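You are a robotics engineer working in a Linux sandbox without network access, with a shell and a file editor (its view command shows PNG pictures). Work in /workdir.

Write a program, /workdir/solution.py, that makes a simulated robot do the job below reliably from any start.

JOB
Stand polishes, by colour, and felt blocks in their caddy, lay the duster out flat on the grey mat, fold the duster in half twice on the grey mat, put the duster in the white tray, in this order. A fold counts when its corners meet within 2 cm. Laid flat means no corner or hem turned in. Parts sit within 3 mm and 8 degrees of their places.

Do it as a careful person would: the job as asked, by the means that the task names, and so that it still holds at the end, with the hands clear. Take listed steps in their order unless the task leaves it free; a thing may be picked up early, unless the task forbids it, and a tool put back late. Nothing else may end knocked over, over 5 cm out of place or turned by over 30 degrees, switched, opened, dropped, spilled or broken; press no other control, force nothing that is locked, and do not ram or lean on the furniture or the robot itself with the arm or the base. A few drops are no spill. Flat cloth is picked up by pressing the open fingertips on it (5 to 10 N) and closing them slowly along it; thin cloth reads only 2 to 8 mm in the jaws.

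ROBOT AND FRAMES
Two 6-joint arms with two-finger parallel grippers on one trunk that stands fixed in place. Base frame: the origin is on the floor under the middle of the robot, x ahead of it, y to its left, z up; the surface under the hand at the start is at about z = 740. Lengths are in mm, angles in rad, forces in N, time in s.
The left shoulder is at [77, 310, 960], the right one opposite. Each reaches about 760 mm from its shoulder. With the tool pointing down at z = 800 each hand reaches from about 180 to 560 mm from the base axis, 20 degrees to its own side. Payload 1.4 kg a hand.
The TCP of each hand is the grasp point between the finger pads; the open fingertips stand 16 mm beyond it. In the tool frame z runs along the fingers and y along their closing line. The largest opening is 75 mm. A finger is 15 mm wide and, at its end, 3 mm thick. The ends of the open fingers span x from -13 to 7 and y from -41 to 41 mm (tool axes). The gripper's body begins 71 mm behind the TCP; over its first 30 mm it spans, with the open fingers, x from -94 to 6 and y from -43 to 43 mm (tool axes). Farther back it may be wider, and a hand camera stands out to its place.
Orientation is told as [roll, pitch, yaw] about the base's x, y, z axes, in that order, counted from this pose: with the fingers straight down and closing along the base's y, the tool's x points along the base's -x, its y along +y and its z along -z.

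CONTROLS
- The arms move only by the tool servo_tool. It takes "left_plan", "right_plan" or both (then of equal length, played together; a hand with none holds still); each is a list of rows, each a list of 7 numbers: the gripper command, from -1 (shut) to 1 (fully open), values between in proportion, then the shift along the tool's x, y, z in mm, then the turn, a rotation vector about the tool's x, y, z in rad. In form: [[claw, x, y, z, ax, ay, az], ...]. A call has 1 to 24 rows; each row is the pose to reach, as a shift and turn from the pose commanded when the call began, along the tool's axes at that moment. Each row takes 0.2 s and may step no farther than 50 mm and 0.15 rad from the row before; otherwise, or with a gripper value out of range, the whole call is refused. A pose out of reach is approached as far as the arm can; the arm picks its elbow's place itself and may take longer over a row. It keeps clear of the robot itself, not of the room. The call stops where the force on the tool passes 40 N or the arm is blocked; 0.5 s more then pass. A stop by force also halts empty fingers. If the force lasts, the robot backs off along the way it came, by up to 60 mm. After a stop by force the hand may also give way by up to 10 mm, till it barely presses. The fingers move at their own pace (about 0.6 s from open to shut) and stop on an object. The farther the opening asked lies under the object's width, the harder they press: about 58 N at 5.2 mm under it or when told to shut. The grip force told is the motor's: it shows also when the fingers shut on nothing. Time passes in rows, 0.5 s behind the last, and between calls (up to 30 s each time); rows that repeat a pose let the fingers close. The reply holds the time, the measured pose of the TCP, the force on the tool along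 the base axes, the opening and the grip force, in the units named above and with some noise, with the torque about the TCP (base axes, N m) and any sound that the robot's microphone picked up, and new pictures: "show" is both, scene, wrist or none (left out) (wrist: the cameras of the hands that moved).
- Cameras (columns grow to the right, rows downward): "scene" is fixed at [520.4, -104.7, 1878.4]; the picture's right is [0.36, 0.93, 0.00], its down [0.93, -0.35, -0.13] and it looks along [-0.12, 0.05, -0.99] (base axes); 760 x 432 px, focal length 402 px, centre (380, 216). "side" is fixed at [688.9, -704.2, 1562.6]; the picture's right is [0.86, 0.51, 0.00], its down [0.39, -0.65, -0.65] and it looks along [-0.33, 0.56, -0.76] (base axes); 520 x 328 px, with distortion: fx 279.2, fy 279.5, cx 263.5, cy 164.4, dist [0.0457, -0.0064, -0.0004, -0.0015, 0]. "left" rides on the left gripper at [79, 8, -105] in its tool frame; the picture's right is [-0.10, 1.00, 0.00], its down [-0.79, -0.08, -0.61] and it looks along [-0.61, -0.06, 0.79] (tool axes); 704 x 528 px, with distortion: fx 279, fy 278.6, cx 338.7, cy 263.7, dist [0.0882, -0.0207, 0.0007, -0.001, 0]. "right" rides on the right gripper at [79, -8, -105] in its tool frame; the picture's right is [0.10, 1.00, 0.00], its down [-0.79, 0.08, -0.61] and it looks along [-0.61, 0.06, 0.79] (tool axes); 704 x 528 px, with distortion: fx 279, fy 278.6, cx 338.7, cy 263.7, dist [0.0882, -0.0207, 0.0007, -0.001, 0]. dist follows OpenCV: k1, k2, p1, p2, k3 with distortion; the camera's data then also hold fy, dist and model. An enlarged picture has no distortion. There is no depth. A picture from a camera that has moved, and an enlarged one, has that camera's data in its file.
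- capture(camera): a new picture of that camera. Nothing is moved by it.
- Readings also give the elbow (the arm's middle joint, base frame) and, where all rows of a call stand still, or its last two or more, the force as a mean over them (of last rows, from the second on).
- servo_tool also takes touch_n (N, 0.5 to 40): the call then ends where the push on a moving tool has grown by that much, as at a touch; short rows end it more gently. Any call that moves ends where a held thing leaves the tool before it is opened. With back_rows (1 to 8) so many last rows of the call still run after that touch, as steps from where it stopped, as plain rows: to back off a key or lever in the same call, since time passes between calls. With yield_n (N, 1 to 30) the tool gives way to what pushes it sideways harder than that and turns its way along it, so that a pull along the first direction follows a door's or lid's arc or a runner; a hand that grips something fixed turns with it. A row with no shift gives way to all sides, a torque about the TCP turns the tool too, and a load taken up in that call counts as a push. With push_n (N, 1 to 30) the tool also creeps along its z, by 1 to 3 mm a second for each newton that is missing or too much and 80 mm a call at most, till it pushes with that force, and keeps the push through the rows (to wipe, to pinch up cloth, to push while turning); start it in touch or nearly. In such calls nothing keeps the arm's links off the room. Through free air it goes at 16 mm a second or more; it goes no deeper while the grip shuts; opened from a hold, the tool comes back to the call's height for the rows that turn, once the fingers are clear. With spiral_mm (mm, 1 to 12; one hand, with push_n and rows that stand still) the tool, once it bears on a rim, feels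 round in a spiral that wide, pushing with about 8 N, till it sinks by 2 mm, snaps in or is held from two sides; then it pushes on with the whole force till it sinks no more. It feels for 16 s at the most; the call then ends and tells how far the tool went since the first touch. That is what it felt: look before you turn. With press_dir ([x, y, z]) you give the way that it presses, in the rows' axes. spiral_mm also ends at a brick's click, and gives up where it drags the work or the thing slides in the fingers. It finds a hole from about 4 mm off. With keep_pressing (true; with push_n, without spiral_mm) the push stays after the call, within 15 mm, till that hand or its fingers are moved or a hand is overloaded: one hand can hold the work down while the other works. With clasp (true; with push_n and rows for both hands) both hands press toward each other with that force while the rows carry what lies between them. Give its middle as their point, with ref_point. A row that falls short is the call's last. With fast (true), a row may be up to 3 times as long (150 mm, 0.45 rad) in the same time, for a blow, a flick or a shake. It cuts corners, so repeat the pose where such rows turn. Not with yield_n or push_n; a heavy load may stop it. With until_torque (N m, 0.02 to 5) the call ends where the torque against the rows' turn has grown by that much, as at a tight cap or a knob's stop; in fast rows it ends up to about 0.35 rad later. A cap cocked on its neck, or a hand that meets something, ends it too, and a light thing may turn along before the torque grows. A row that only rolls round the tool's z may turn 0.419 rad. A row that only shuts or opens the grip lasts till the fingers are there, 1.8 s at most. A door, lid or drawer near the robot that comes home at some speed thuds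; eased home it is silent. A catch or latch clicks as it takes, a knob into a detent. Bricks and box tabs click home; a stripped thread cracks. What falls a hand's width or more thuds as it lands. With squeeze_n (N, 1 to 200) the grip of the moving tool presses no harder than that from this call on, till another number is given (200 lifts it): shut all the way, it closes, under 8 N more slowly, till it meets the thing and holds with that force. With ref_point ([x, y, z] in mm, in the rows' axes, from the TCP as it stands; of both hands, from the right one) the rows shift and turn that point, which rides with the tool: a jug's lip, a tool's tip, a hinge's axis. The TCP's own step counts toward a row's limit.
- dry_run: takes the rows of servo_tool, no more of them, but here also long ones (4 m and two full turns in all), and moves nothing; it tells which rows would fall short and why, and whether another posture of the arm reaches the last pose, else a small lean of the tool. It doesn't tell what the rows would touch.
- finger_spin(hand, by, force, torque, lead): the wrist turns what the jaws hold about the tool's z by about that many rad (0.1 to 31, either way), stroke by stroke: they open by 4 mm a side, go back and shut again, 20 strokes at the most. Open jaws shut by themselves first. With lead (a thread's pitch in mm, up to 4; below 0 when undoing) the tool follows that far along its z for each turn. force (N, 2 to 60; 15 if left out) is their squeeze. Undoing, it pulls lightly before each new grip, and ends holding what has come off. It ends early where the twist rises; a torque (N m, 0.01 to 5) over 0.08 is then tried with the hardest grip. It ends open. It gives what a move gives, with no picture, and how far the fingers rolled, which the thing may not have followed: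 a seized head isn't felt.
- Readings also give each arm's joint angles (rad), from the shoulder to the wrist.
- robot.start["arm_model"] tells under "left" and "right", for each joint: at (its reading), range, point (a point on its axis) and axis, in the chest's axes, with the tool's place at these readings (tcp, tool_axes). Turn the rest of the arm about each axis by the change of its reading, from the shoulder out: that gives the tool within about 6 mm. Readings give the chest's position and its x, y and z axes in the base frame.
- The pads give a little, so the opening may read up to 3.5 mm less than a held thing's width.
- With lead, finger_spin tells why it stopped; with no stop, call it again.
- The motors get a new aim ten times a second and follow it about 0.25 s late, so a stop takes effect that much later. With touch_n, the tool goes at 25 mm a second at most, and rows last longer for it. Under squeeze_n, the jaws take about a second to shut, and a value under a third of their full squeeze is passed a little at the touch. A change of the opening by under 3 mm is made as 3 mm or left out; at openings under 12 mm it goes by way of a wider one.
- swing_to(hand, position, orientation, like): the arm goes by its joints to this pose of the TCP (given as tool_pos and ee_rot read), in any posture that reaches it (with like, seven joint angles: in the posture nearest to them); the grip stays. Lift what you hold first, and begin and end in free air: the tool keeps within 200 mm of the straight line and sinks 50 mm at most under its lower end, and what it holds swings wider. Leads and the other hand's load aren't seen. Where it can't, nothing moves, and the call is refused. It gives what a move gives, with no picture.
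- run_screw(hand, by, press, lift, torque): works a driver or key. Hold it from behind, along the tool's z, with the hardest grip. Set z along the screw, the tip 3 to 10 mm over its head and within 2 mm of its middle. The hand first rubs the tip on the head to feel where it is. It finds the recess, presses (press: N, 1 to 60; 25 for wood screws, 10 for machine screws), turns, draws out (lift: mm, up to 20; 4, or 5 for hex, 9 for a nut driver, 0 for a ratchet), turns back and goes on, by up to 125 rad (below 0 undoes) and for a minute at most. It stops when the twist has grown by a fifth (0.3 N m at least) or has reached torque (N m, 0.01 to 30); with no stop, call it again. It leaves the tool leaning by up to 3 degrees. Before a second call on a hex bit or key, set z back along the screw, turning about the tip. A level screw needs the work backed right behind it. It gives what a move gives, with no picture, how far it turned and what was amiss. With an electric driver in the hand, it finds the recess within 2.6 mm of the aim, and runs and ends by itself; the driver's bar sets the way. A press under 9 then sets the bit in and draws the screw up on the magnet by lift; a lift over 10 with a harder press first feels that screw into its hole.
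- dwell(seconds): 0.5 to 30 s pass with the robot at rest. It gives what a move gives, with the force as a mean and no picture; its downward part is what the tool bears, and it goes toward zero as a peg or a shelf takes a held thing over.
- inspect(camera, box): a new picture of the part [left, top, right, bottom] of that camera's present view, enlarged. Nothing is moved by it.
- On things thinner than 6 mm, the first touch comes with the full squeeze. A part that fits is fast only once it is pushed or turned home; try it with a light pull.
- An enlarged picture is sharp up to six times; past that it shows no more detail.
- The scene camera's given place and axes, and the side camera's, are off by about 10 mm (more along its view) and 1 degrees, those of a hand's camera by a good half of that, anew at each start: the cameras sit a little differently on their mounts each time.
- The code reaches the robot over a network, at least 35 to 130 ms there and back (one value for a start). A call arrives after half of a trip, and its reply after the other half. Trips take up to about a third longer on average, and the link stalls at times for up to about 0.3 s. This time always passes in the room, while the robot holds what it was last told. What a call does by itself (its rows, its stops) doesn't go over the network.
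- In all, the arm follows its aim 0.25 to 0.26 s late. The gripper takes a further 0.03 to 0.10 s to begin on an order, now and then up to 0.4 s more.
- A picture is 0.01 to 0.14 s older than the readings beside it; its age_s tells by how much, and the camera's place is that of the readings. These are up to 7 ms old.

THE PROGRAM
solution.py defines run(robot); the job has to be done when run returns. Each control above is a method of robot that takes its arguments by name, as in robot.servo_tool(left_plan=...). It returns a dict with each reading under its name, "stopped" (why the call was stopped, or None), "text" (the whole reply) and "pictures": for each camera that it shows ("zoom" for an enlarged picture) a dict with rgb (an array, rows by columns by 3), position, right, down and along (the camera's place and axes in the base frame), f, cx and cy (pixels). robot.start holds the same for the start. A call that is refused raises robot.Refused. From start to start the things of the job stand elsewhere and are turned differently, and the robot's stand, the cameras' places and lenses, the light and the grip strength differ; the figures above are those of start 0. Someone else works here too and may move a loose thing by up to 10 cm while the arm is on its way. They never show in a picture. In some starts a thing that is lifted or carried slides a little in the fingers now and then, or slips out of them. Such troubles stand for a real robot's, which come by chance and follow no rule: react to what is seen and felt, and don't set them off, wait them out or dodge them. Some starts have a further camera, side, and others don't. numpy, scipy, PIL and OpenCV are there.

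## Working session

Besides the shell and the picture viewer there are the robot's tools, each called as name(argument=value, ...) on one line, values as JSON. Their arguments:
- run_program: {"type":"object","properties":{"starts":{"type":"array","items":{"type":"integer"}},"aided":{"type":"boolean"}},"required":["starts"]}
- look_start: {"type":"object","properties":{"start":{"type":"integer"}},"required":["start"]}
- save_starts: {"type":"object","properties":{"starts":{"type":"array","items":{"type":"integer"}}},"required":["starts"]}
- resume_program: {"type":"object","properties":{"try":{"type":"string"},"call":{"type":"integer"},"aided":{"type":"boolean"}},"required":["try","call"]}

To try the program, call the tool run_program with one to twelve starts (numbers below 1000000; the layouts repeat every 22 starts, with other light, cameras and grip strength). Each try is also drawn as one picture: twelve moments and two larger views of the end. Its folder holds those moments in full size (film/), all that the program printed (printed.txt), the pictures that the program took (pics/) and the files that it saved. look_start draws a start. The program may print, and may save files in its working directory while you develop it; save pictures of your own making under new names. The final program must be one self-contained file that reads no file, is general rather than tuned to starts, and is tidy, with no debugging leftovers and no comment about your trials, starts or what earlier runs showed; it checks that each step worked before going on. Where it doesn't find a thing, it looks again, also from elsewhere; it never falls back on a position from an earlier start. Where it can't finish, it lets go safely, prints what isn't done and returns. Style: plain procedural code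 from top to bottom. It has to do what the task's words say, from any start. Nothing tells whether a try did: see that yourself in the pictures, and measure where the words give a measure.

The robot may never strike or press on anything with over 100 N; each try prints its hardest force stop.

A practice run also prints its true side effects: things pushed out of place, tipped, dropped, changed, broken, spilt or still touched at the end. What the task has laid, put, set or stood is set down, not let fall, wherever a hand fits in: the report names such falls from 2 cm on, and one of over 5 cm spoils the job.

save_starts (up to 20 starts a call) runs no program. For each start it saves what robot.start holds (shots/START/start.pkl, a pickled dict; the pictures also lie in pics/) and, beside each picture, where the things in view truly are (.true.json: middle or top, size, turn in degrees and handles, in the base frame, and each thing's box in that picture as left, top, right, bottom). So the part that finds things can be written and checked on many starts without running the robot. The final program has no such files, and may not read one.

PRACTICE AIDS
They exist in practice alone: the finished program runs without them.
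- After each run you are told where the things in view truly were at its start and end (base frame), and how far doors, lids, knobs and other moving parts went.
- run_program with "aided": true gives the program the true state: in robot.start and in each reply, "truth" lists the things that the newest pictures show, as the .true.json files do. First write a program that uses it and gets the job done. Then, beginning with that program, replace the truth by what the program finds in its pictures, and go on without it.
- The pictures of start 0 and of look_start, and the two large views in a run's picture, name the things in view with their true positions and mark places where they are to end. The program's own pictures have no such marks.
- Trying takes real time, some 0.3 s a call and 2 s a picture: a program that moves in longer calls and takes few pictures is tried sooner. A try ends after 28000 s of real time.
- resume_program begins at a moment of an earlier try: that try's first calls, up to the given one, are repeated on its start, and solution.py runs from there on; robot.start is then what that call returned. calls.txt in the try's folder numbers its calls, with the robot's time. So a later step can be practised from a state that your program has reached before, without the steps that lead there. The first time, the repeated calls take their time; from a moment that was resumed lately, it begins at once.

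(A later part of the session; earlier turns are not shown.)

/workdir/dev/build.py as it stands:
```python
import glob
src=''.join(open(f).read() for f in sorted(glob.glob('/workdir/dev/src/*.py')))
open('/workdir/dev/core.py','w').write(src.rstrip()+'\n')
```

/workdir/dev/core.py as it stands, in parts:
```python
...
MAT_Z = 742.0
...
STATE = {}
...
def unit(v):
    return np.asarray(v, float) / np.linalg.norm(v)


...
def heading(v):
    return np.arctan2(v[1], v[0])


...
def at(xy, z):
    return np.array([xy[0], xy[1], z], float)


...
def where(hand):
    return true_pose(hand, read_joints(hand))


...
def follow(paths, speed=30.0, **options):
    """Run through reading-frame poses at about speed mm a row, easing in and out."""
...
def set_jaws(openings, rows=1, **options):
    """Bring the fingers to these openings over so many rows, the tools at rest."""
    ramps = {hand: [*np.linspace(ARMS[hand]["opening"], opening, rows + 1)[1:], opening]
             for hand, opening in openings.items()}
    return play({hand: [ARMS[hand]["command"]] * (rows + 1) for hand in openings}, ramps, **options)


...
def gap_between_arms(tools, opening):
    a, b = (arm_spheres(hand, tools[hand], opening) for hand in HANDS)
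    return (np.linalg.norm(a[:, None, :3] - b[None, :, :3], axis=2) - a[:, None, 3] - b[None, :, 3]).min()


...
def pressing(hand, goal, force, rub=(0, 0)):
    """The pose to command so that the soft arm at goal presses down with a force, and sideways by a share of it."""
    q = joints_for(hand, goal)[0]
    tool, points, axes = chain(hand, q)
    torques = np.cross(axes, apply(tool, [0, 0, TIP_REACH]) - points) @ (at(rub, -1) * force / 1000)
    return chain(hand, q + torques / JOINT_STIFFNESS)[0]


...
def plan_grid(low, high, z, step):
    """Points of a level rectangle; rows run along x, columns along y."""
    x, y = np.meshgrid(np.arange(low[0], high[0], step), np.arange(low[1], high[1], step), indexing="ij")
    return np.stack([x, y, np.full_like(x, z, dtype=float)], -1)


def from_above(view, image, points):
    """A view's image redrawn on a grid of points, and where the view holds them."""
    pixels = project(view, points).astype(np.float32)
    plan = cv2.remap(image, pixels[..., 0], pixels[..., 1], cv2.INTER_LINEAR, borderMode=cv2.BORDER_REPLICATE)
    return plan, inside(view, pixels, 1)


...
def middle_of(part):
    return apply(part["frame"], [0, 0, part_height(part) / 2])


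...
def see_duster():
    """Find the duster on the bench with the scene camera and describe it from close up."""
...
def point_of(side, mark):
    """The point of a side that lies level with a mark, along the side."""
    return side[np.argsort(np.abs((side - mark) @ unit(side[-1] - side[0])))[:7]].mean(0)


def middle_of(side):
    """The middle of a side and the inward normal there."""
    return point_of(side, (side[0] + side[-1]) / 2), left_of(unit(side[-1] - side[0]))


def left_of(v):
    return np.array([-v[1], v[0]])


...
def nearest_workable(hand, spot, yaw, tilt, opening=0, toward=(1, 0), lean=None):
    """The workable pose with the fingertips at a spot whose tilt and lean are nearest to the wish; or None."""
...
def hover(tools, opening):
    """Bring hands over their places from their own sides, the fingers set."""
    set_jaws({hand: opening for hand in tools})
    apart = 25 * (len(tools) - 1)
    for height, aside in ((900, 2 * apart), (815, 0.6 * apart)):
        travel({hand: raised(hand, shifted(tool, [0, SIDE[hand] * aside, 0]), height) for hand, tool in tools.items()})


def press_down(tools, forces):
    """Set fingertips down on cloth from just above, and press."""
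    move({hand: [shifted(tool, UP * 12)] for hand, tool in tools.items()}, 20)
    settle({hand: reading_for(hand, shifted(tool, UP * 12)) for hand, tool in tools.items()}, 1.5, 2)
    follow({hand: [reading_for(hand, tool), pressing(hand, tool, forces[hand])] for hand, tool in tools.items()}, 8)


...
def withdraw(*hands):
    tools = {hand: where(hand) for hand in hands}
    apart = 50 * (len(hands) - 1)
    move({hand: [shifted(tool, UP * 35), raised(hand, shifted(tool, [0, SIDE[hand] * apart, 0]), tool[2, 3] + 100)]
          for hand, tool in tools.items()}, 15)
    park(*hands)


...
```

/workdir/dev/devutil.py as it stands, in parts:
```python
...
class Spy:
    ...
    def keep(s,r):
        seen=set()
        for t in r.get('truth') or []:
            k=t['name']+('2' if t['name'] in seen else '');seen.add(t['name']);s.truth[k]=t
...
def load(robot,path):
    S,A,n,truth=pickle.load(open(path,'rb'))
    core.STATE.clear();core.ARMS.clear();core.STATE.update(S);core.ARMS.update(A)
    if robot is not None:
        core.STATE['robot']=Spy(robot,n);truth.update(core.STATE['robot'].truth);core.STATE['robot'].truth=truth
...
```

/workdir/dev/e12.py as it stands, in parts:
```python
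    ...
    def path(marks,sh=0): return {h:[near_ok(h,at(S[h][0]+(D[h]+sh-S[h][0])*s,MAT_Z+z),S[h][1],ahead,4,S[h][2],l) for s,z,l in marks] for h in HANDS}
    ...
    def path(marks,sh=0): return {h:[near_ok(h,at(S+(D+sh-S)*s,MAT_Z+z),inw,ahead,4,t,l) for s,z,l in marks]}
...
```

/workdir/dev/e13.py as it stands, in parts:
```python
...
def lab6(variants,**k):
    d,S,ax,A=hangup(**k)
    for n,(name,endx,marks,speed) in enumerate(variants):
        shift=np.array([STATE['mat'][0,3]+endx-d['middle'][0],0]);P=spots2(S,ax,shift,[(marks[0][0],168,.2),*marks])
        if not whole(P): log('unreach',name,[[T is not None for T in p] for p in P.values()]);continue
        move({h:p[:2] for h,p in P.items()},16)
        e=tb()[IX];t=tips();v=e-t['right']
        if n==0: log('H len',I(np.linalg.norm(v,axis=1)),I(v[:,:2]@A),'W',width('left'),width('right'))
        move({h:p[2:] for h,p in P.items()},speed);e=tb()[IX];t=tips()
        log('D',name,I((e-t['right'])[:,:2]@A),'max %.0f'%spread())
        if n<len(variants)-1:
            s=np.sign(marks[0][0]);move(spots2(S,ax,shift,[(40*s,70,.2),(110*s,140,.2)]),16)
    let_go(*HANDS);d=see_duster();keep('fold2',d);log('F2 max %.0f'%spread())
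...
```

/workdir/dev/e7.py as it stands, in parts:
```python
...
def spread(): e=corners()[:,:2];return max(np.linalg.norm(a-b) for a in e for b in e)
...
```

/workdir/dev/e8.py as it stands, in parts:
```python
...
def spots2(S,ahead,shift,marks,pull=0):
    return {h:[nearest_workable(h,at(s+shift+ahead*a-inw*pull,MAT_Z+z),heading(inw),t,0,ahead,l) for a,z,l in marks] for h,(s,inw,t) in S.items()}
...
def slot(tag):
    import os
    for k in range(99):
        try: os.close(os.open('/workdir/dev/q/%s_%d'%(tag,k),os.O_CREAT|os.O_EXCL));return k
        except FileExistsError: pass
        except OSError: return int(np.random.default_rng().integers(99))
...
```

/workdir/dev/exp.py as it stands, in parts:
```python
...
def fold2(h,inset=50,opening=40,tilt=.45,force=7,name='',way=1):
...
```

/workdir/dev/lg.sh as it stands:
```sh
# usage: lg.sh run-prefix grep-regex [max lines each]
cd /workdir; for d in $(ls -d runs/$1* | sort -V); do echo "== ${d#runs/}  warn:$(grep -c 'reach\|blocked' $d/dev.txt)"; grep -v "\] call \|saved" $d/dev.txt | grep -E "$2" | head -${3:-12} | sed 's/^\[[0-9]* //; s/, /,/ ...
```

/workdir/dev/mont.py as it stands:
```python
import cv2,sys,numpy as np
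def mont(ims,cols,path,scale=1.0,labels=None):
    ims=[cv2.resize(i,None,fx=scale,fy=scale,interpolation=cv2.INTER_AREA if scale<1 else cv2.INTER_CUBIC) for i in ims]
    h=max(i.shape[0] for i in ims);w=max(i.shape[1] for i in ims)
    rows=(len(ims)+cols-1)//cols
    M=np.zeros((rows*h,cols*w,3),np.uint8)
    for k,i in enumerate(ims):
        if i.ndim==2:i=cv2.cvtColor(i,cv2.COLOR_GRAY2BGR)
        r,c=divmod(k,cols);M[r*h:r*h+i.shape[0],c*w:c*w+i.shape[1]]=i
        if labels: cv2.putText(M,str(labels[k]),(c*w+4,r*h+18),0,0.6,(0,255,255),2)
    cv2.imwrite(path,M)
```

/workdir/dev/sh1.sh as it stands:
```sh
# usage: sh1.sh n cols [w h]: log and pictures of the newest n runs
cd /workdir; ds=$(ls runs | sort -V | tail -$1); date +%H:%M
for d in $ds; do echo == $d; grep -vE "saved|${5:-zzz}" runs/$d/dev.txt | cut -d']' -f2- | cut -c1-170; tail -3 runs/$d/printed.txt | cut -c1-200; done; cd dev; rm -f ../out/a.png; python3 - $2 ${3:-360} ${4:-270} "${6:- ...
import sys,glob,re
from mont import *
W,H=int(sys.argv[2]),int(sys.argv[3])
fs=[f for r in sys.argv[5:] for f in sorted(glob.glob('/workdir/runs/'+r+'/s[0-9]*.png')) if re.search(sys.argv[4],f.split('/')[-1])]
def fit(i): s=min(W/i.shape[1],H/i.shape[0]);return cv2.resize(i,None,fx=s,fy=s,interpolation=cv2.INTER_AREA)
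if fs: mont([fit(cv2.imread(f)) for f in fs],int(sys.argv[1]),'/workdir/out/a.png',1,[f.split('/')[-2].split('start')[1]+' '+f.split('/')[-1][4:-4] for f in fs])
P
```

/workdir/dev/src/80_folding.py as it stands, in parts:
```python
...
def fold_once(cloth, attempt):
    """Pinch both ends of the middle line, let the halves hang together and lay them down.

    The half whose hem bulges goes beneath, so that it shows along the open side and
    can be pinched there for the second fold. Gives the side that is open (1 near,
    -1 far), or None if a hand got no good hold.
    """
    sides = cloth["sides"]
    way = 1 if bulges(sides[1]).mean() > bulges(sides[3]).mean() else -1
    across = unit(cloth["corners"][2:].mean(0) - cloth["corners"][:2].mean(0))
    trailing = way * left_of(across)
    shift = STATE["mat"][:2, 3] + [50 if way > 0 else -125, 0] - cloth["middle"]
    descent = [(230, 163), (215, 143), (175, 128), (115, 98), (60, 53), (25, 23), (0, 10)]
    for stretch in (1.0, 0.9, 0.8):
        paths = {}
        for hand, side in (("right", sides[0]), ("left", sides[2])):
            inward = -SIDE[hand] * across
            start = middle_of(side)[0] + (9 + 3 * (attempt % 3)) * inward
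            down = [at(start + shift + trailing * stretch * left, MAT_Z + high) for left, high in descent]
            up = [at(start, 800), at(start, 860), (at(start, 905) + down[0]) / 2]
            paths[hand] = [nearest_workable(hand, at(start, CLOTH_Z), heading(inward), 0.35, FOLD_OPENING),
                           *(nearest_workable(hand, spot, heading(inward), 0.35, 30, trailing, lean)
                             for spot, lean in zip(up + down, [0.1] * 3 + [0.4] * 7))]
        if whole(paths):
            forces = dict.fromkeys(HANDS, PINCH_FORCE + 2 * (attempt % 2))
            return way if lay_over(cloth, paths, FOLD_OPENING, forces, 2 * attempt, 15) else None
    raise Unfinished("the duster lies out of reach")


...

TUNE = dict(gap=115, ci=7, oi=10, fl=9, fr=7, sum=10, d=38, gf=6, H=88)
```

run_program(starts=[1,4,12,5,17,2,9,11,13,15], aided=true)

```text
start 1: the program ran to its end; ended at 403 s after 214 calls; force stops 0; side effects: none; picture: runs/114_start1/film.png
truly, at the start (base frame, mm): polish caddy middle [568.0, 323.0, 757.0], turned -109.0 degrees; coarse polish middle [425.0, 316.0, 786.0], turned 13.0 degrees; medium polish middle [385.0, 208.0, 786.0], turned 0.0 degrees; fine polish middle [366.0, 272.0, 786.0], turned -140.0 degrees; felt block middle [437.0, 439.0, 772.0], turned -112.0 degrees; felt block middle [294.0, 265.0, 772.0], turned 75.0 degrees; duster middle [391.0, -354.0, 740.0], its own corners [[244.0, -189.0, 735.0], [239.0, -490.0, 716.0], [530.0, -512.0, 741.0], [546.0, -211.0, 745.0]], 100% lying open; grey mat top [475.0, -30.0, 742.0], turned -90.0 degrees; white tray top [661.0, -379.0, 744.0], turned -86.0 degrees; tray middle [661.0, -379.0, 752.0], turned -86.0 degrees
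truly, at the end (base frame, mm): polish caddy middle [568.0, 323.0, 757.0], turned -109.0 degrees; coarse polish middle [425.0, 316.0, 786.0], turned 13.0 degrees; medium polish middle [385.0, 208.0, 786.0], turned 0.0 degrees; fine polish middle [366.0, 272.0, 786.0], turned -140.0 degrees; felt block middle [437.0, 439.0, 772.0], turned -112.0 degrees; felt block middle [294.0, 265.0, 772.0], turned 75.0 degrees; duster middle [407.0, -16.0, 747.0], its own corners [[468.0, -101.0, 743.0], [473.0, -91.0, 747.0], [479.0, -87.0, 746.0], [475.0, -91.0, 745.0]], 27% lying open; grey mat top [475.0, -30.0, 742.0], turned -90.0 degrees; white tray top [661.0, -379.0, 744.0], turned -86.0 degrees

start 4: the program ran to its end; ended at 339 s after 174 calls; force stops 0; side effects: none; picture: runs/114_start4/film.png
truly, at the start (base frame, mm): polish caddy middle [496.0, 389.0, 757.0], turned -81.0 degrees; coarse polish middle [300.0, 326.0, 786.0], turned 17.0 degrees; medium polish middle [386.0, 318.0, 786.0], turned -26.0 degrees; fine polish middle [346.0, 387.0, 786.0], turned 40.0 degrees; felt block middle [290.0, 466.0, 772.0], turned -96.0 degrees; felt block middle [268.0, 257.0, 772.0], turned 26.0 degrees; duster middle [347.0, -395.0, 741.0], its own corners [[200.0, -229.0, 741.0], [187.0, -530.0, 726.0], [485.0, -554.0, 741.0], [503.0, -253.0, 742.0]], 100% lying open; grey mat top [425.0, 20.0, 742.0], turned -90.0 degrees; white tray top [621.0, -333.0, 744.0], turned -93.0 degrees
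truly, at the end (base frame, mm): polish caddy middle [496.0, 389.0, 757.0], turned -81.0 degrees; coarse polish middle [300.0, 326.0, 786.0], turned 17.0 degrees; medium polish middle [387.0, 325.0, 786.0], turned -28.0 degrees; fine polish middle [346.0, 387.0, 786.0], turned 40.0 degrees; felt block middle [290.0, 466.0, 772.0], turned -96.0 degrees; felt block middle [268.0, 257.0, 772.0], turned 26.0 degrees; duster middle [356.0, -3.0, 748.0], its own corners [[420.0, -82.0, 743.0], [419.0, -75.0, 748.0], [431.0, -73.0, 746.0], [428.0, -72.0, 744.0]], 27% lying open; grey mat top [425.0, 20.0, 742.0], turned -90.0 degrees; white tray top [621.0, -333.0, 744.0], turned -93.0 degrees

start 12: the program ran to its end; ended at 368 s after 198 calls; force stops 0; side effects: none; picture: runs/114_start12/film.png
truly, at the start (base frame, mm): polish caddy middle [548.0, 407.0, 757.0], turned -71.0 degrees; coarse polish middle [391.0, 434.0, 786.0], turned -1.0 degrees; medium polish middle [425.0, 336.0, 786.0], turned -2.0 degrees; fine polish middle [349.0, 525.0, 786.0], turned 107.0 degrees; felt block middle [331.0, 448.0, 772.0], turned -45.0 degrees; felt block middle [317.0, 318.0, 772.0], turned -69.0 degrees; duster middle [405.0, -294.0, 741.0], its own corners [[261.0, -125.0, 741.0], [238.0, -426.0, 735.0], [540.0, -456.0, 741.0], [563.0, -155.0, 742.0]], 100% lying open; grey mat top [475.0, 70.0, 742.0], turned -90.0 degrees; white tray top [688.0, -273.0, 744.0], turned -81.0 degrees
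truly, at the end (base frame, mm): polish caddy middle [548.0, 407.0, 757.0], turned -71.0 degrees; coarse polish middle [391.0, 434.0, 786.0], turned -1.0 degrees; medium polish middle [425.0, 336.0, 786.0], turned -2.0 degrees; fine polish middle [349.0, 525.0, 786.0], turned 107.0 degrees; felt block middle [331.0, 448.0, 772.0], turned -45.0 degrees; felt block middle [317.0, 318.0, 772.0], turned -69.0 degrees; duster middle [403.0, -26.0, 748.0], its own corners [[471.0, -113.0, 743.0], [469.0, -92.0, 747.0], [478.0, -80.0, 746.0], [476.0, -101.0, 746.0]], 27% lying open; grey mat top [475.0, 70.0, 742.0], turned -90.0 degrees; white tray top [688.0, -273.0, 744.0], turned -81.0 degrees

start 5: the program ran to its end; ended at 421 s after 220 calls; force stops 0; side effects: none; picture: runs/114_start5/film.png
truly, at the start (base frame, mm): polish caddy middle [496.0, 501.0, 757.0], turned -97.0 degrees; coarse polish middle [398.0, 559.0, 786.0], turned 70.0 degrees; medium polish middle [373.0, 433.0, 786.0], turned 101.0 degrees; fine polish middle [336.0, 500.0, 786.0], turned -142.0 degrees; felt block middle [281.0, 608.0, 772.0], turned -58.0 degrees; felt block middle [265.0, 412.0, 772.0], turned -84.0 degrees; duster middle [357.0, -162.0, 741.0], its own corners [[203.0, -3.0, 741.0], [199.0, -304.0, 741.0], [503.0, -314.0, 741.0], [506.0, -14.0, 744.0]], 100% lying open; grey mat top [425.0, 170.0, 742.0], turned -90.0 degrees; white tray top [615.0, -155.0, 744.0], turned -88.0 degrees; tray middle [615.0, -155.0, 752.0], turned -88.0 degrees
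truly, at the end (base frame, mm): polish caddy middle [496.0, 501.0, 757.0], turned -97.0 degrees; coarse polish middle [398.0, 559.0, 786.0], turned 70.0 degrees; medium polish middle [373.0, 433.0, 786.0], turned 101.0 degrees; fine polish middle [336.0, 500.0, 786.0], turned -142.0 degrees; felt block middle [281.0, 608.0, 772.0], turned -58.0 degrees; felt block middle [265.0, 412.0, 772.0], turned -84.0 degrees; duster middle [354.0, 68.0, 748.0], its own corners [[395.0, -28.0, 743.0], [417.0, -4.0, 746.0], [428.0, -4.0, 744.0], [423.0, -5.0, 743.0]], 29% lying open; grey mat top [425.0, 170.0, 742.0], turned -90.0 degrees; white tray top [615.0, -155.0, 744.0], turned -88.0 degrees

start 17: the program ran to its end; ended at 369 s after 192 calls; force stops 0; side effects: none; picture: runs/114_start17/film.png
truly, at the start (base frame, mm): polish caddy middle [547.0, 505.0, 757.0], turned -78.0 degrees; coarse polish middle [371.0, 515.0, 786.0], turned 88.0 degrees; medium polish middle [374.0, 378.0, 786.0], turned -178.0 degrees; fine polish middle [378.0, 587.0, 786.0], turned -29.0 degrees; felt block middle [310.0, 519.0, 772.0], turned -108.0 degrees; felt block middle [445.0, 428.0, 772.0], turned -136.0 degrees; duster middle [393.0, -177.0, 740.0], its own corners [[241.0, -16.0, 735.0], [237.0, -318.0, 727.0], [537.0, -331.0, 741.0], [543.0, -30.0, 742.0]], 100% lying open; grey mat top [475.0, 170.0, 742.0], turned -90.0 degrees; white tray top [660.0, -178.0, 744.0], turned -83.0 degrees
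truly, at the end (base frame, mm): polish caddy middle [547.0, 505.0, 757.0], turned -78.0 degrees; coarse polish middle [371.0, 515.0, 786.0], turned 88.0 degrees; medium polish middle [374.0, 378.0, 786.0], turned -178.0 degrees; fine polish middle [378.0, 587.0, 786.0], turned -29.0 degrees; felt block middle [310.0, 519.0, 772.0], turned -108.0 degrees; felt block middle [445.0, 428.0, 772.0], turned -136.0 degrees; duster middle [403.0, 72.0, 751.0], its own corners [[461.0, -11.0, 743.0], [466.0, -2.0, 746.0], [481.0, 13.0, 744.0], [476.0, 2.0, 744.0]], 27% lying open; grey mat top [475.0, 170.0, 742.0], turned -90.0 degrees; white tray top [660.0, -178.0, 744.0], turned -83.0 degrees

start 2: the program ran to its end; ended at 384 s after 205 calls; force stops 0; side effects: none; picture: runs/114_start2/film.png
truly, at the start (base frame, mm): polish caddy middle [528.0, 469.0, 757.0], turned -79.0 degrees; coarse polish middle [329.0, 467.0, 786.0], turned -139.0 degrees; medium polish middle [348.0, 402.0, 786.0], turned 11.0 degrees; fine polish middle [424.0, 612.0, 786.0], turned 8.0 degrees; felt block middle [352.0, 632.0, 772.0], turned 163.0 degrees; felt block middle [259.0, 403.0, 772.0], turned 5.0 degrees; duster middle [345.0, -204.0, 741.0], its own corners [[193.0, -43.0, 736.0], [187.0, -345.0, 730.0], [488.0, -359.0, 741.0], [496.0, -57.0, 746.0]], 100% lying open; grey mat top [425.0, 120.0, 742.0], turned -90.0 degrees; white tray top [633.0, -188.0, 744.0], turned -73.0 degrees; tray middle [633.0, -188.0, 752.0], turned -73.0 degrees
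truly, at the end (base frame, mm): polish caddy middle [528.0, 469.0, 757.0], turned -79.0 degrees; coarse polish middle [329.0, 467.0, 786.0], turned -139.0 degrees; medium polish middle [348.0, 402.0, 786.0], turned 11.0 degrees; fine polish middle [424.0, 612.0, 786.0], turned 8.0 degrees; felt block middle [352.0, 632.0, 772.0], turned 163.0 degrees; felt block middle [259.0, 403.0, 772.0], turned 5.0 degrees; duster middle [355.0, 17.0, 748.0], its own corners [[414.0, -66.0, 743.0], [408.0, -66.0, 747.0], [430.0, -54.0, 746.0], [421.0, -57.0, 745.0]], 28% lying open; grey mat top [425.0, 120.0, 742.0], turned -90.0 degrees; white tray top [633.0, -188.0, 744.0], turned -73.0 degrees

start 9: the program ran to its end; ended at 402 s after 211 calls; force stops 0; side effects: none; picture: runs/114_start9/film.png
truly, at the start (base frame, mm): polish caddy middle [543.0, 451.0, 757.0], turned -108.0 degrees; coarse polish middle [373.0, 373.0, 786.0], turned -140.0 degrees; medium polish middle [405.0, 307.0, 786.0], turned -84.0 degrees; fine polish middle [308.0, 565.0, 786.0], turned -32.0 degrees; felt block middle [340.0, 494.0, 772.0], turned 58.0 degrees; felt block middle [278.0, 361.0, 772.0], turned 131.0 degrees; duster middle [349.0, -351.0, 741.0], its own corners [[188.0, -199.0, 735.0], [197.0, -501.0, 741.0], [501.0, -496.0, 741.0], [491.0, -195.0, 742.0]], 100% lying open; grey mat top [425.0, 70.0, 742.0], turned -90.0 degrees; white tray top [657.0, -248.0, 744.0], turned -89.0 degrees
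truly, at the end (base frame, mm): polish caddy middle [543.0, 451.0, 757.0], turned -108.0 degrees; coarse polish middle [373.0, 373.0, 786.0], turned -140.0 degrees; medium polish middle [405.0, 307.0, 786.0], turned -84.0 degrees; fine polish middle [308.0, 565.0, 786.0], turned -32.0 degrees; felt block middle [340.0, 494.0, 772.0], turned 58.0 degrees; felt block middle [278.0, 361.0, 772.0], turned 131.0 degrees; duster middle [354.0, -33.0, 747.0], its own corners [[414.0, -125.0, 743.0], [418.0, -108.0, 748.0], [425.0, -104.0, 746.0], [418.0, -109.0, 745.0]], 28% lying open; grey mat top [425.0, 70.0, 742.0], turned -90.0 degrees; white tray top [657.0, -248.0, 744.0], turned -89.0 degrees

start 11: the program ran to its end; ended at 394 s after 202 calls; force stops 0; side effects: none; picture: runs/114_start11/film.png
truly, at the start (base frame, mm): polish caddy middle [552.0, 415.0, 757.0], turned 69.0 degrees; coarse polish middle [384.0, 261.0, 786.0], turned 53.0 degrees; medium polish middle [501.0, 232.0, 786.0], turned 94.0 degrees; fine polish middle [396.0, 328.0, 786.0], turned -80.0 degrees; felt block middle [312.0, 366.0, 772.0], turned 100.0 degrees; felt block middle [329.0, 229.0, 772.0], turned 177.0 degrees; duster middle [390.0, -365.0, 740.0], its own corners [[238.0, -207.0, 728.0], [237.0, -509.0, 727.0], [537.0, -516.0, 741.0], [538.0, -214.0, 744.0]], 100% lying open; grey mat top [475.0, -30.0, 742.0], turned -90.0 degrees; white tray top [663.0, -352.0, 744.0], turned -90.0 degrees
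truly, at the end (base frame, mm): polish caddy middle [552.0, 415.0, 757.0], turned 69.0 degrees; coarse polish middle [384.0, 261.0, 786.0], turned 53.0 degrees; medium polish middle [501.0, 232.0, 786.0], turned 94.0 degrees; fine polish middle [396.0, 328.0, 786.0], turned -80.0 degrees; felt block middle [312.0, 366.0, 772.0], turned 100.0 degrees; felt block middle [330.0, 231.0, 772.0], turned 177.0 degrees; duster middle [404.0, -10.0, 746.0], its own corners [[466.0, -95.0, 743.0], [470.0, -84.0, 747.0], [477.0, -79.0, 746.0], [471.0, -85.0, 746.0]], 29% lying open; grey mat top [475.0, -30.0, 742.0], turned -90.0 degrees; white tray top [663.0, -352.0, 744.0], turned -90.0 degrees

start 13: the program ran to its end; ended at 375 s after 195 calls; force stops 0; side effects: none; picture: runs/114_start13/film.png
truly, at the start (base frame, mm): polish caddy middle [567.0, 471.0, 757.0], turned -22.0 degrees; coarse polish middle [391.0, 424.0, 786.0], turned -89.0 degrees; medium polish middle [312.0, 363.0, 786.0], turned 55.0 degrees; fine polish middle [367.0, 517.0, 786.0], turned 176.0 degrees; felt block middle [309.0, 620.0, 772.0], turned -163.0 degrees; felt block middle [398.0, 362.0, 772.0], turned -94.0 degrees; duster middle [399.0, -208.0, 741.0], its own corners [[242.0, -52.0, 737.0], [244.0, -354.0, 738.0], [547.0, -358.0, 741.0], [545.0, -56.0, 746.0]], 100% lying open; grey mat top [475.0, 120.0, 742.0], turned -90.0 degrees; white tray top [679.0, -205.0, 744.0], turned -79.0 degrees
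truly, at the end (base frame, mm): polish caddy middle [567.0, 471.0, 757.0], turned -22.0 degrees; coarse polish middle [391.0, 424.0, 786.0], turned -89.0 degrees; medium polish middle [312.0, 363.0, 786.0], turned 55.0 degrees; fine polish middle [367.0, 517.0, 786.0], turned 176.0 degrees; felt block middle [309.0, 620.0, 772.0], turned -163.0 degrees; felt block middle [398.0, 362.0, 772.0], turned -94.0 degrees; duster middle [404.0, 15.0, 748.0], its own corners [[460.0, -71.0, 743.0], [466.0, -63.0, 747.0], [474.0, -62.0, 746.0], [471.0, -59.0, 744.0]], 27% lying open; grey mat top [475.0, 120.0, 742.0], turned -90.0 degrees; white tray top [679.0, -205.0, 744.0], turned -79.0 degrees

start 15: the program ran to its end; ended at 322 s after 172 calls; force stops 0; side effects: none; picture: runs/114_start15/film.png
truly, at the start (base frame, mm): polish caddy middle [541.0, 361.0, 757.0], turned 87.0 degrees; coarse polish middle [432.0, 414.0, 786.0], turned -63.0 degrees; medium polish middle [353.0, 265.0, 786.0], turned 44.0 degrees; fine polish middle [367.0, 396.0, 786.0], turned 45.0 degrees; felt block middle [357.0, 524.0, 772.0], turned 155.0 degrees; felt block middle [280.0, 295.0, 772.0], turned 79.0 degrees; duster middle [352.0, -344.0, 741.0], its own corners [[195.0, -187.0, 740.0], [196.0, -489.0, 740.0], [500.0, -494.0, 741.0], [499.0, -192.0, 742.0]], 100% lying open; grey mat top [425.0, 20.0, 742.0], turned -90.0 degrees; white tray top [654.0, -319.0, 744.0], turned -93.0 degrees
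truly, at the end (base frame, mm): polish caddy middle [541.0, 361.0, 757.0], turned 87.0 degrees; coarse polish middle [432.0, 414.0, 786.0], turned -63.0 degrees; medium polish middle [353.0, 265.0, 786.0], turned 44.0 degrees; fine polish middle [367.0, 396.0, 786.0], turned 45.0 degrees; felt block middle [357.0, 524.0, 772.0], turned 155.0 degrees; felt block middle [280.0, 295.0, 772.0], turned 79.0 degrees; duster middle [355.0, -20.0, 748.0], its own corners [[414.0, -99.0, 743.0], [423.0, -101.0, 747.0], [432.0, -89.0, 745.0], [425.0, -83.0, 744.0]], 26% lying open; grey mat top [425.0, 20.0, 742.0], turned -90.0 degrees; white tray top [654.0, -319.0, 744.0], turned -93.0 degrees
```

```bash
cd /workdir/dev; sh lg.sh 114 "EXC|F1|F2| D |H len|unreach|TK" 12; for d in ../runs/114*; do echo ${d#../runs/} $(grep " L \[" $d/dev.txt | awk '{print substr($4,3,1) $6}' | tr '\n' ' '); done
```

```text
== 114_start1  warn:0
260] TK 2.7 ('r',[12,15],2.7,[134,-134]) ('l',[14,14],2.7,[129,-130])
282] F1 1 [[-8,3],[2,2]]
334] TK 3.9 ('r',[9,16],3.3,[133,136,-134,-132])
342] H len [140,139,141,131] [[9,-11],[4,-21],[19,-3],[31,-14]] W 3.6 3.0
348] D sh2 0.8 [[128,-21],[121,-34],[134,-16],[125,-21]] max 22
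363] D sh2 0.8 [[130,-22],[123,-34],[133,-16],[125,-23]] max 21
377] D sh2 0.3 [[128,-21],[120,-31],[132,-17],[126,-20]] max 19
391] D sh2 0.3 [[128,-20],[121,-30],[132,-17],[126,-20]] max 17
403] F2 max 18
== 114_start2  warn:0
237] TK 2.3 ('r',[12,16],2.5,[133,-136]) ('l',[18,15],2.3,[129,-131])
261] F1 1 [[-5,8],[-5,6]]
313] TK 2.2 ('r',[8,17],3.5,[128,135,-139,-132])
320] H len [137,138,143,125] [[-3,-17],[-18,-24],[22,-13],[16,-16]] W 2.2 3.5
326] D sh2 0.3 [[130,-6],[123,-15],[140,-15],[127,-18]] max 17
339] D sh2 0.3 [[130,-12],[124,-21],[140,-14],[126,-18]] max 17
355] D sh2 0.8 [[129,-13],[126,-20],[136,-12],[116,-19]] max 21
371] D sh2 0.8 [[131,-11],[125,-20],[140,-9],[117,-21]] max 26
384] F2 max 25
== 114_start4  warn:0
186] TK 2.6 ('r',[12,13],2.6,[134,-134]) ('l',[15,12],2.6,[130,-133])
211] F1 1 [[-3,5],[-1,3]]
263] TK 1.7 ('r',[11,14],4.3,[131,135,-135,-133])
270] H len [139,138,141,129] [[6,-20],[-10,-29],[16,-16],[22,-18]] W 1.7 4.1
276] D sh2 0.3 [[133,-3],[118,-19],[137,-13],[130,-13]] max 22
289] D sh2 0.3 [[132,-7],[123,-17],[137,-14],[128,-13]] max 15
305] D sh2 0.8 [[130,-10],[123,-18],[134,-14],[123,-15]] max 12
321] D sh2 0.8 [[132,-11],[124,-21],[135,-13],[123,-15]] max 14
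338] F2 max 14
== 114_start5  warn:1
270] TK 2.7 ('r',[9,14],2.3,[133,-134]) ('l',[17,12],2.7,[130,-134])
293] F1 1 [[-7,6],[-4,6]]
348] TK 2.2 ('r',[11,21],3.1,[131,134,-133,-129])
356] H len [139,138,138,127] [[5,-14],[-6,-22],[35,-11],[34,-10]] W 2.2 3.1
361] D sh2 0.8 [[130,-5],[106,-29],[131,-9],[123,-8]] max 34
376] D sh2 0.8 [[129,-7],[111,-25],[132,-7],[121,-9]] max 28
389] D sh2 0.3 [[129,-5],[104,-29],[134,-8],[124,-8]] max 36
403] D sh2 0.3 [[128,-10],[101,-34],[132,-10],[122,-9]] max 39
420] F2 max 41
== 114_start9  warn:1
255] TK 2.3 ('r',[11,16],2.5,[134,-134]) ('l',[16,16],2.3,[128,-133])
278] F1 1 [[-10,7],[-2,5]]
333] TK 2.9 ('r',[11,18],3.4,[130,136,-131,-132])
341] H len [138,139,139,134] [[6,13],[-13,9],[18,22],[24,11]] W 2.9 3.4
346] D sh2 0.3 [[131,-6],[119,-29],[134,-11],[129,-14]] max 26
360] D sh2 0.3 [[130,-8],[120,-31],[134,-11],[129,-14]] max 24
375] D sh2 0.8 [[127,-14],[123,-30],[132,-11],[126,-14]] max 21
390] D sh2 0.8 [[127,-14],[122,-30],[133,-9],[127,-13]] max 24
402] F2 max 24
== 114_start11  warn:0
244] TK 2.5 ('r',[11,15],2.5,[134,-135]) ('l',[17,17],2.5,[129,-130])
267] F1 1 [[-7,4],[-2,3]]
320] TK 3.0 ('r',[10,15],3.2,[130,136,-136,-134])
328] H len [139,140,139,127] [[3,-6],[-6,-15],[8,3],[19,-8]] W 3.0 3.0
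333] D sh2 0.8 [[127,-19],[122,-31],[135,-11],[125,-16]] max 23
348] D sh2 0.8 [[127,-21],[124,-32],[132,-14],[123,-21]] max 20
362] D sh2 0.3 [[126,-16],[121,-27],[132,-10],[125,-15]] max 20
376] D sh2 0.3 [[127,-14],[122,-25],[133,-8],[125,-13]] max 20
393] F2 max 19
== 114_start12  warn:0
224] TK 2.6 ('r',[13,15],2.2,[136,-134]) ('l',[14,12],2.6,[130,-132])
246] F1 1 [[-5,6],[-2,5]]
301] TK 3.0 ('r',[10,18],3.3,[133,137,-133,-132])
308] H len [149,150,149,131] [[-1,1],[-8,-5],[2,20],[8,5]] W 3.0 3.3
313] D sh2 0.3 [[130,-4],[120,-19],[132,6],[127,-1]] max 29
327] D sh2 0.3 [[129,-4],[122,-17],[132,9],[124,-3]] max 28
340] D sh2 0.8 [[129,-8],[125,-20],[129,13],[120,0]] max 33
355] D sh2 0.8 [[132,-8],[127,-20],[133,13],[123,1]] max 34
367] F2 max 34
== 114_start13  warn:0
228] TK 2.3 ('r',[14,14],2.3,[134,-136]) ('l',[16,12],2.3,[128,-133])
250] F1 1 [[-4,4],[-3,5]]
306] TK 2.1 ('r',[6,17],2.9,[130,136,-136,-134])
313] H len [138,140,142,131] [[11,-11],[4,-14],[31,-7],[29,-11]] W 2.1 2.6
319] D sh2 0.3 [[131,-4],[123,-13],[135,-13],[129,-14]] max 12
332] D sh2 0.3 [[129,-6],[123,-13],[134,-11],[126,-15]] max 11
346] D sh2 0.8 [[132,-5],[130,-11],[137,-13],[128,-16]] max 12
362] D sh2 0.8 [[132,-12],[120,-24],[135,-15],[126,-15]] max 17
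375] F2 max 17
== 114_start15  warn:0
177] TK 2.2 ('r',[12,15],2.2,[134,-133]) ('l',[16,15],2.2,[131,-131])
203] F1 1 [[-7,6],[-4,4]]
253] TK 1.6 ('r',[7,16],4.3,[132,138,-137,-129])
261] H len [139,144,138,126] [[11,-6],[7,-16],[17,-3],[22,-16]] W 1.6 4.1
268] D sh2 0.8 [[127,-12],[126,-26],[131,-13],[120,-25]] max 16
283] D sh2 0.8 [[126,-18],[122,-30],[123,-18],[110,-31]] max 21
296] D sh2 0.3 [[128,-10],[119,-24],[134,-16],[125,-27]] max 18
310] D sh2 0.3 [[129,-11],[118,-27],[135,-17],[126,-29]] max 20
322] F2 max 21
== 114_start17  warn:0
220] TK 2.7 ('r',[14,16],2.1,[133,-135]) ('l',[16,14],2.7,[128,-131])
242] F1 1 [[-4,4],[-1,4]]
298] TK 2.1 ('r',[8,15],2.2,[130,131,-138,-135])
306] H len [139,137,140,120] [[-6,-18],[-14,-25],[-2,-3],[23,-18]] W 2.1 2.2
312] D sh2 0.8 [[129,-5],[118,-15],[133,3],[113,-13]] max 25
326] D sh2 0.8 [[130,-7],[118,-18],[133,8],[113,-11]] max 29
341] D sh2 0.3 [[127,-10],[112,-25],[131,1],[116,-14]] max 32
355] D sh2 0.3 [[126,-10],[112,-24],[131,1],[117,-15]] max 31
368] F2 max 31
114_start1 0.970 l0.923 d0.915 p0.965 p0.973 p0.955
114_start11 0.994 l0.931 d0.924 p0.982
114_start12 0.990 l0.948 d0.893 p0.976
114_start13 0.997 l0.937 d0.919 p0.983
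114_start15 0.994 l0.799 p0.986
114_start17 0.981 l0.933 d0.897 p0.979
114_start2 0.973 l0.929 d0.892 p0.970
114_start4 0.979 l0.876 p0.977
114_start5 0.985 l0.923 d0.890 p0.973 p0.956 p0.953
114_start9 0.988 l0.920 d0.910 p0.979 p0.943 p0.960
```

```bash
cd /workdir/dev; python3 - <<'P'
import glob,pickle
from mont import *
import core
from core import *
fs=sorted(glob.glob('/workdir/runs/114*/rec.pkl'));ims=[]
for f in fs:
    R=pickle.load(open(f,'rb'))['fold2'];v=R['view'];c=(R['outline'].min(0)+R['outline'].max(0))/2;r=100;s=.6
    im,ok=from_above(v,v['rgb'],plan_grid(c-r,c+r-.01,745,s));im=(im*ok[...,None])[...,::-1].copy()
    for p,col in zip(R['true'][[3,0,2,1]],[(255,0,0),(0,0,255),(255,255,0),(255,0,255)]): cv2.circle(im,tuple(np.round((p[:2]-c+r)[::-1]/s).astype(int).tolist()),3,col,-1)
    ims.append(im.astype('uint8'))
mont(ims,5,'/workdir/out/a.png',1,[f.split('/')[-2] for f in fs])
P
grep -h "saved turned" ../runs/114*/dev.txt | tr '\n' ' '; ls -d ../runs/114* | tr '\n' ' '
```

```text
[175 316] saved turned [162 300] saved turned [156 280] saved turned [154 285] saved turned [129 233] saved turned [151 278] saved turned [163 294] saved turned [131 242] saved turned [178 327] saved turned [170 313] saved turned ../runs/114_start1 ../runs/114_start11 ../runs/114_start12 ../runs/114_start13 ../runs/114_start15 ../runs/114_start17 ../runs/114_start2 ../runs/114_start4 ../runs/114_start5 ../runs/114_start9 
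```

View /workdir/out/a.png

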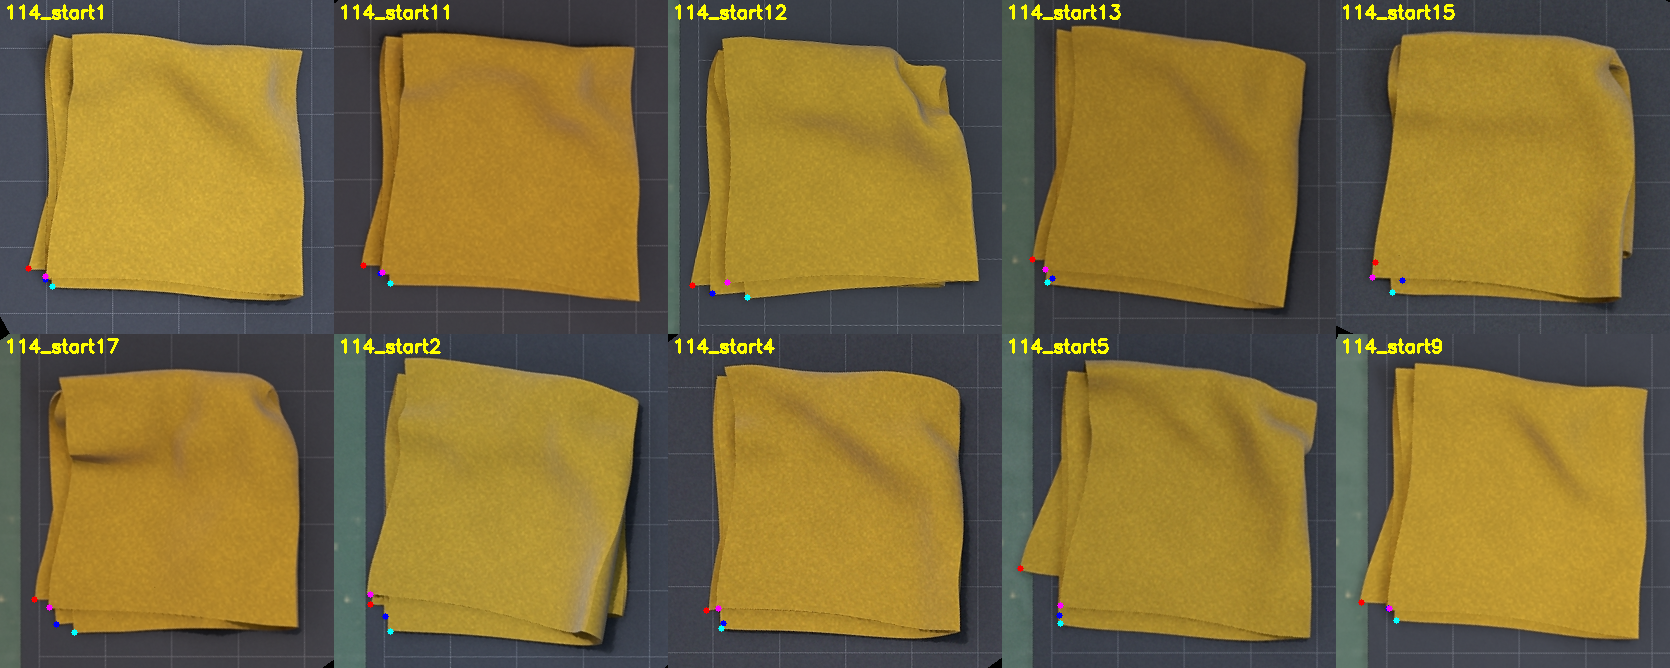

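```bash
cd /workdir/dev; cat >> e13.py <<'E'
def rel2(name,A):
    e=tb()[IX];log(name,I((e-e.mean(0))[:,:2]@A),'z',I(e[:,2]-742),'at',I(e.mean(0)[:2]@A),'max %.0f'%spread())
def square(op=50,F=4,Fp=10,steps=(0,8,16),pin_in=22,tilt=.1):
    d=see_duster();c=d['corners'];diag=unit(c[1]-c[3]);ahead=rot(UP*np.pi/4)[:2,:2]@diag;A=np.array([ahead,left_of(ahead)]).T;rel2('0',A)
    side=c[3]+diag*(((d['outline']-c[3])@ahead).max()+((d['outline']-c[3])@-left_of(ahead)).max())/2**.5
    pin=nearest_workable('left',at(c[3]+pin_in*diag*1.41,MAT_Z+4),heading(diag),.5,0)
    V=lambda x:nearest_workable('right',at(side-diag*(op/2+x),MAT_Z),heading(diag),tilt,op)
    log(I(gap_between_arms({'left':pin,'right':V(16)},op)),np.arccos(-V(0)[2,2]).round(2))
    T={'left':pin,'right':V(-10)};hover(T,0);set_jaws({'right':op});press_down(T,{'left':Fp,'right':F})
    for x in steps:
        follow({'right':[pressing('right',V(x),F,-diag*.7)]},5);rel2('push%d %s'%(x,I((where('right')[:2,3]-V(x)[:2,3])@A)),A)
    zs('push','right',130)
    follow({'right':[pressing('right',V(-10),1)]},8);withdraw(*HANDS);d=see_duster();rel2('END',A);keep('sq',d)
E
grep -h "saved fold2" ../runs/114_start{5,9,12}/dev.txt
cat > ../solution.py <<'E'
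import sys,os; sys.path.insert(0,'/workdir/dev')
from e13 import *
@guarded
def run(robot):
    k=slot('r115');load(robot,'/workdir/runs/114_start%d/fold2.pkl'%[5,12][k]);LIMIT[0]=750
    square(steps=(0,6,12,18,24))
E
```

```text
[220 420] saved fold2
[211 402] saved fold2
[198 367] saved fold2
```

resume_program(try="114_start5", call=220, aided=true)

```text
start 5: the program ran to its end; ended at 455 s after 30 calls; force stops 0; side effects: none; picture: runs/115_start5/film.png
truly, at the start (base frame, mm): polish caddy middle [496.0, 501.0, 757.0], turned -97.0 degrees; coarse polish middle [398.0, 559.0, 786.0], turned 70.0 degrees; medium polish middle [373.0, 433.0, 786.0], turned 101.0 degrees; fine polish middle [336.0, 500.0, 786.0], turned -142.0 degrees; felt block middle [281.0, 608.0, 772.0], turned -58.0 degrees; felt block middle [265.0, 412.0, 772.0], turned -84.0 degrees; duster middle [357.0, -162.0, 741.0], its own corners [[203.0, -3.0, 741.0], [199.0, -304.0, 741.0], [503.0, -314.0, 741.0], [506.0, -14.0, 744.0]], 100% lying open; grey mat top [425.0, 170.0, 742.0], turned -90.0 degrees; white tray top [615.0, -155.0, 744.0], turned -88.0 degrees; tray middle [615.0, -155.0, 752.0], turned -88.0 degrees
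truly, at the end (base frame, mm): polish caddy middle [496.0, 501.0, 757.0], turned -97.0 degrees; coarse polish middle [398.0, 559.0, 786.0], turned 70.0 degrees; medium polish middle [373.0, 433.0, 786.0], turned 101.0 degrees; fine polish middle [336.0, 500.0, 786.0], turned -142.0 degrees; felt block middle [281.0, 608.0, 772.0], turned -58.0 degrees; felt block middle [265.0, 412.0, 772.0], turned -84.0 degrees; duster middle [347.0, 74.0, 747.0], its own corners [[393.0, -23.0, 743.0], [411.0, 3.0, 747.0], [419.0, 4.0, 744.0], [418.0, 1.0, 743.0]], 30% lying open; grey mat top [425.0, 170.0, 742.0], turned -90.0 degrees; white tray top [615.0, -155.0, 744.0], turned -88.0 degrees
```

```bash
cd /workdir/dev; sh sh1.sh 1 4 440 330 'TK'
```

```text
14:06
== 115_start5
 0 [[7, 6], [-19, -19], [12, 7], [1, 6]] z [1, 1, 2, 4] at [418, 22] max 41
 -13 0.1
 push0 [2, -1] [[7, 6], [-16, -19], [9, 8], [0, 6]] z [2, 1, 2, 5] at [413, 23] max 37
 push6 [6, -5] [[7, 6], [-16, -19], [9, 8], [0, 6]] z [2, 1, 2, 5] at [413, 23] max 37
 push12 [10, -9] [[7, 6], [-16, -19], [9, 8], [0, 6]] z [2, 1, 2, 5] at [413, 23] max 37
 push18 [13, -13] [[7, 6], [-16, -19], [9, 8], [0, 6]] z [2, 1, 2, 5] at [413, 23] max 37
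 push24 [17, -17] [[7, 6], [-16, -19], [9, 8], [0, 6]] z [2, 1, 2, 5] at [413, 23] max 37
 END [[7, 5], [-16, -21], [8, 8], [0, 7]] z [1, 1, 2, 5] at [412, 28] max 37
```

View /workdir/out/a.png

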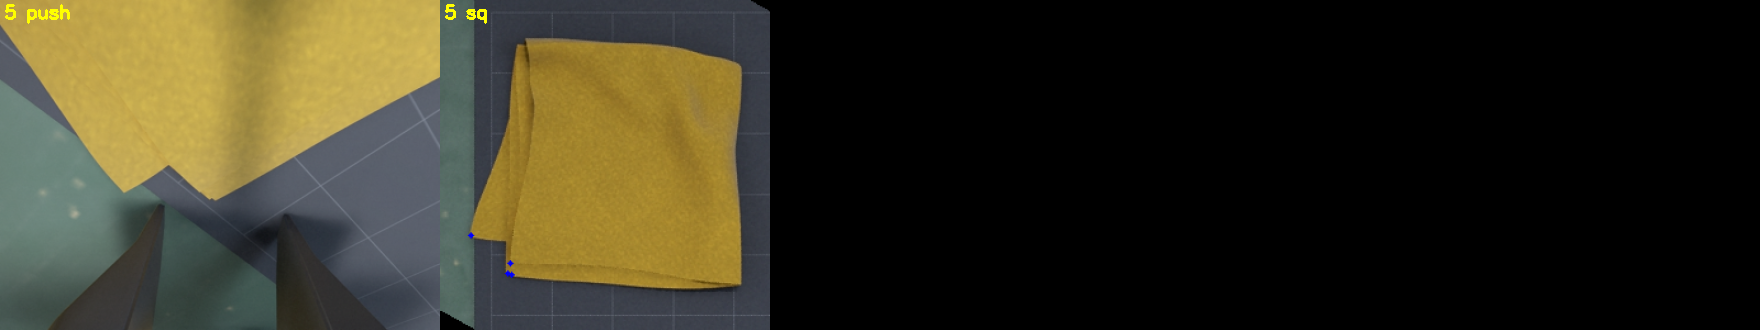

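```bash
cd /workdir/dev; python3 - <<'P'
s=open('src/80_folding.py').read()
s=s.replace("""start = middle_of(side)[0] + (9 + 3 * (attempt % 3)) * inward""","""start = point_of(side, (side[0] + side[-1]) / 2 + TUNE["o1"] * trailing) + (9 + 3 * (attempt % 3)) * inward""")
s=s.replace("TUNE = dict(","TUNE = dict(o1=4.5, ")
open('src/80_folding.py','w').write(s)
s=open('e13.py').read()
s=s.replace("shift=np.array([STATE['mat'][0,3]+endx-d['middle'][0],0]);P=spots2(S,ax,shift,[(marks[0][0],168,.2),*marks])",
"""shift=np.array([STATE['mat'][0,3]+endx-d['middle'][0],max(0,STATE['mat'][1,3]-65-d['middle'][1])]);P=spots2(S,ax,shift,[(marks[0][0],168,.2),*marks])""")
s=s.replace("pin=nearest_workable('left',at(c[3]+pin_in*diag*1.41,MAT_Z+4),heading(diag),.5,0)","pin=nearest_workable('left',at(c[3]+pin_in*diag*1.41,MAT_Z+4),heading(ahead)-np.pi/2,.7,0)")
s=s.replace("V=lambda x:nearest_workable('right',at(side-diag*(op/2+x),MAT_Z),heading(diag),tilt,op)","V=lambda x:nearest_workable('right',at(side-diag*(op/2+x),MAT_Z),heading(diag),tilt,op)")
s=s.replace("    zs('push','right',130)\n","")
open('e13.py','w').write(s)
P
python3 build.py; cat > /tmp/t.py <<'E'
import sys;sys.path.insert(0,'/workdir/dev')
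from e13 import *
import pickle
for s in (5,12,1,4):
    load(None,'/workdir/runs/114_start%d/fold2.pkl'%s);R=pickle.load(open('/workdir/runs/114_start%d/rec.pkl'%s,'rb'))['fold2'];c=R['c']+[0,max(0,STATE['mat'][1,3]-65-R['c'][:,1].mean())];diag=unit(c[1]-c[3])
    for hd,t in ((-np.pi/2,.7),(-np.pi/2-.5,.7),(-.78,.7)):
        pin=nearest_workable('left',at(c[3]+31*diag,746),hd,t,0)
        print(s,hd,[None if V is None or pin is None else (I(gap_between_arms({'left':pin,'right':V},50)),round(np.arccos(-V[2,2]),2)) for V in [nearest_workable('right',at(c[1]-diag*35,742),heading(diag)+f,tt,50) for f,tt in ((0,.1),(0,-.1),(np.pi,.1),(np.pi,.3))]])
E
cd /tmp && python3 t.py
```

```text
5 -1.5707963267948966 [(-13, np.float64(0.1)), (-2, np.float64(0.1)), (-6, np.float64(0.1)), (9, np.float64(0.3))]
5 -2.0707963267948966 [(-32, np.float64(0.1)), (-12, np.float64(0.1)), (-11, np.float64(0.1)), (5, np.float64(0.3))]
5 -0.78 [(-3, np.float64(0.1)), (11, np.float64(0.1)), (6, np.float64(0.1)), (21, np.float64(0.3))]
12 -1.5707963267948966 [(-14, np.float64(0.1)), (-3, np.float64(0.1)), (-8, np.float64(0.1)), (6, np.float64(0.3))]
12 -2.0707963267948966 [(-31, np.float64(0.1)), (-14, np.float64(0.1)), (-13, np.float64(0.1)), (1, np.float64(0.3))]
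12 -0.78 [(-5, np.float64(0.1)), (8, np.float64(0.1)), (3, np.float64(0.1)), (19, np.float64(0.3))]
1 -1.5707963267948966 [(-11, np.float64(0.1)), (2, np.float64(0.1)), (-2, np.float64(0.1)), (15, np.float64(0.3))]
1 -2.0707963267948966 [(-30, np.float64(0.1)), (-9, np.float64(0.1)), (-7, np.float64(0.1)), (11, np.float64(0.3))]
1 -0.78 [(-1, np.float64(0.1)), (14, np.float64(0.1)), (10, np.float64(0.1)), (26, np.float64(0.3))]
4 -1.5707963267948966 [(-17, np.float64(0.1)), (-5, np.float64(0.1)), (-8, np.float64(0.1)), (6, np.float64(0.3))]
4 -2.0707963267948966 [(-32, np.float64(0.1)), (-13, np.float64(0.1)), (-11, np.float64(0.1)), (4, np.float64(0.3))]
4 -0.78 [(-21, np.float64(0.1)), (-8, np.float64(0.1)), (-10, np.float64(0.1)), (5, np.float64(0.3))]
```

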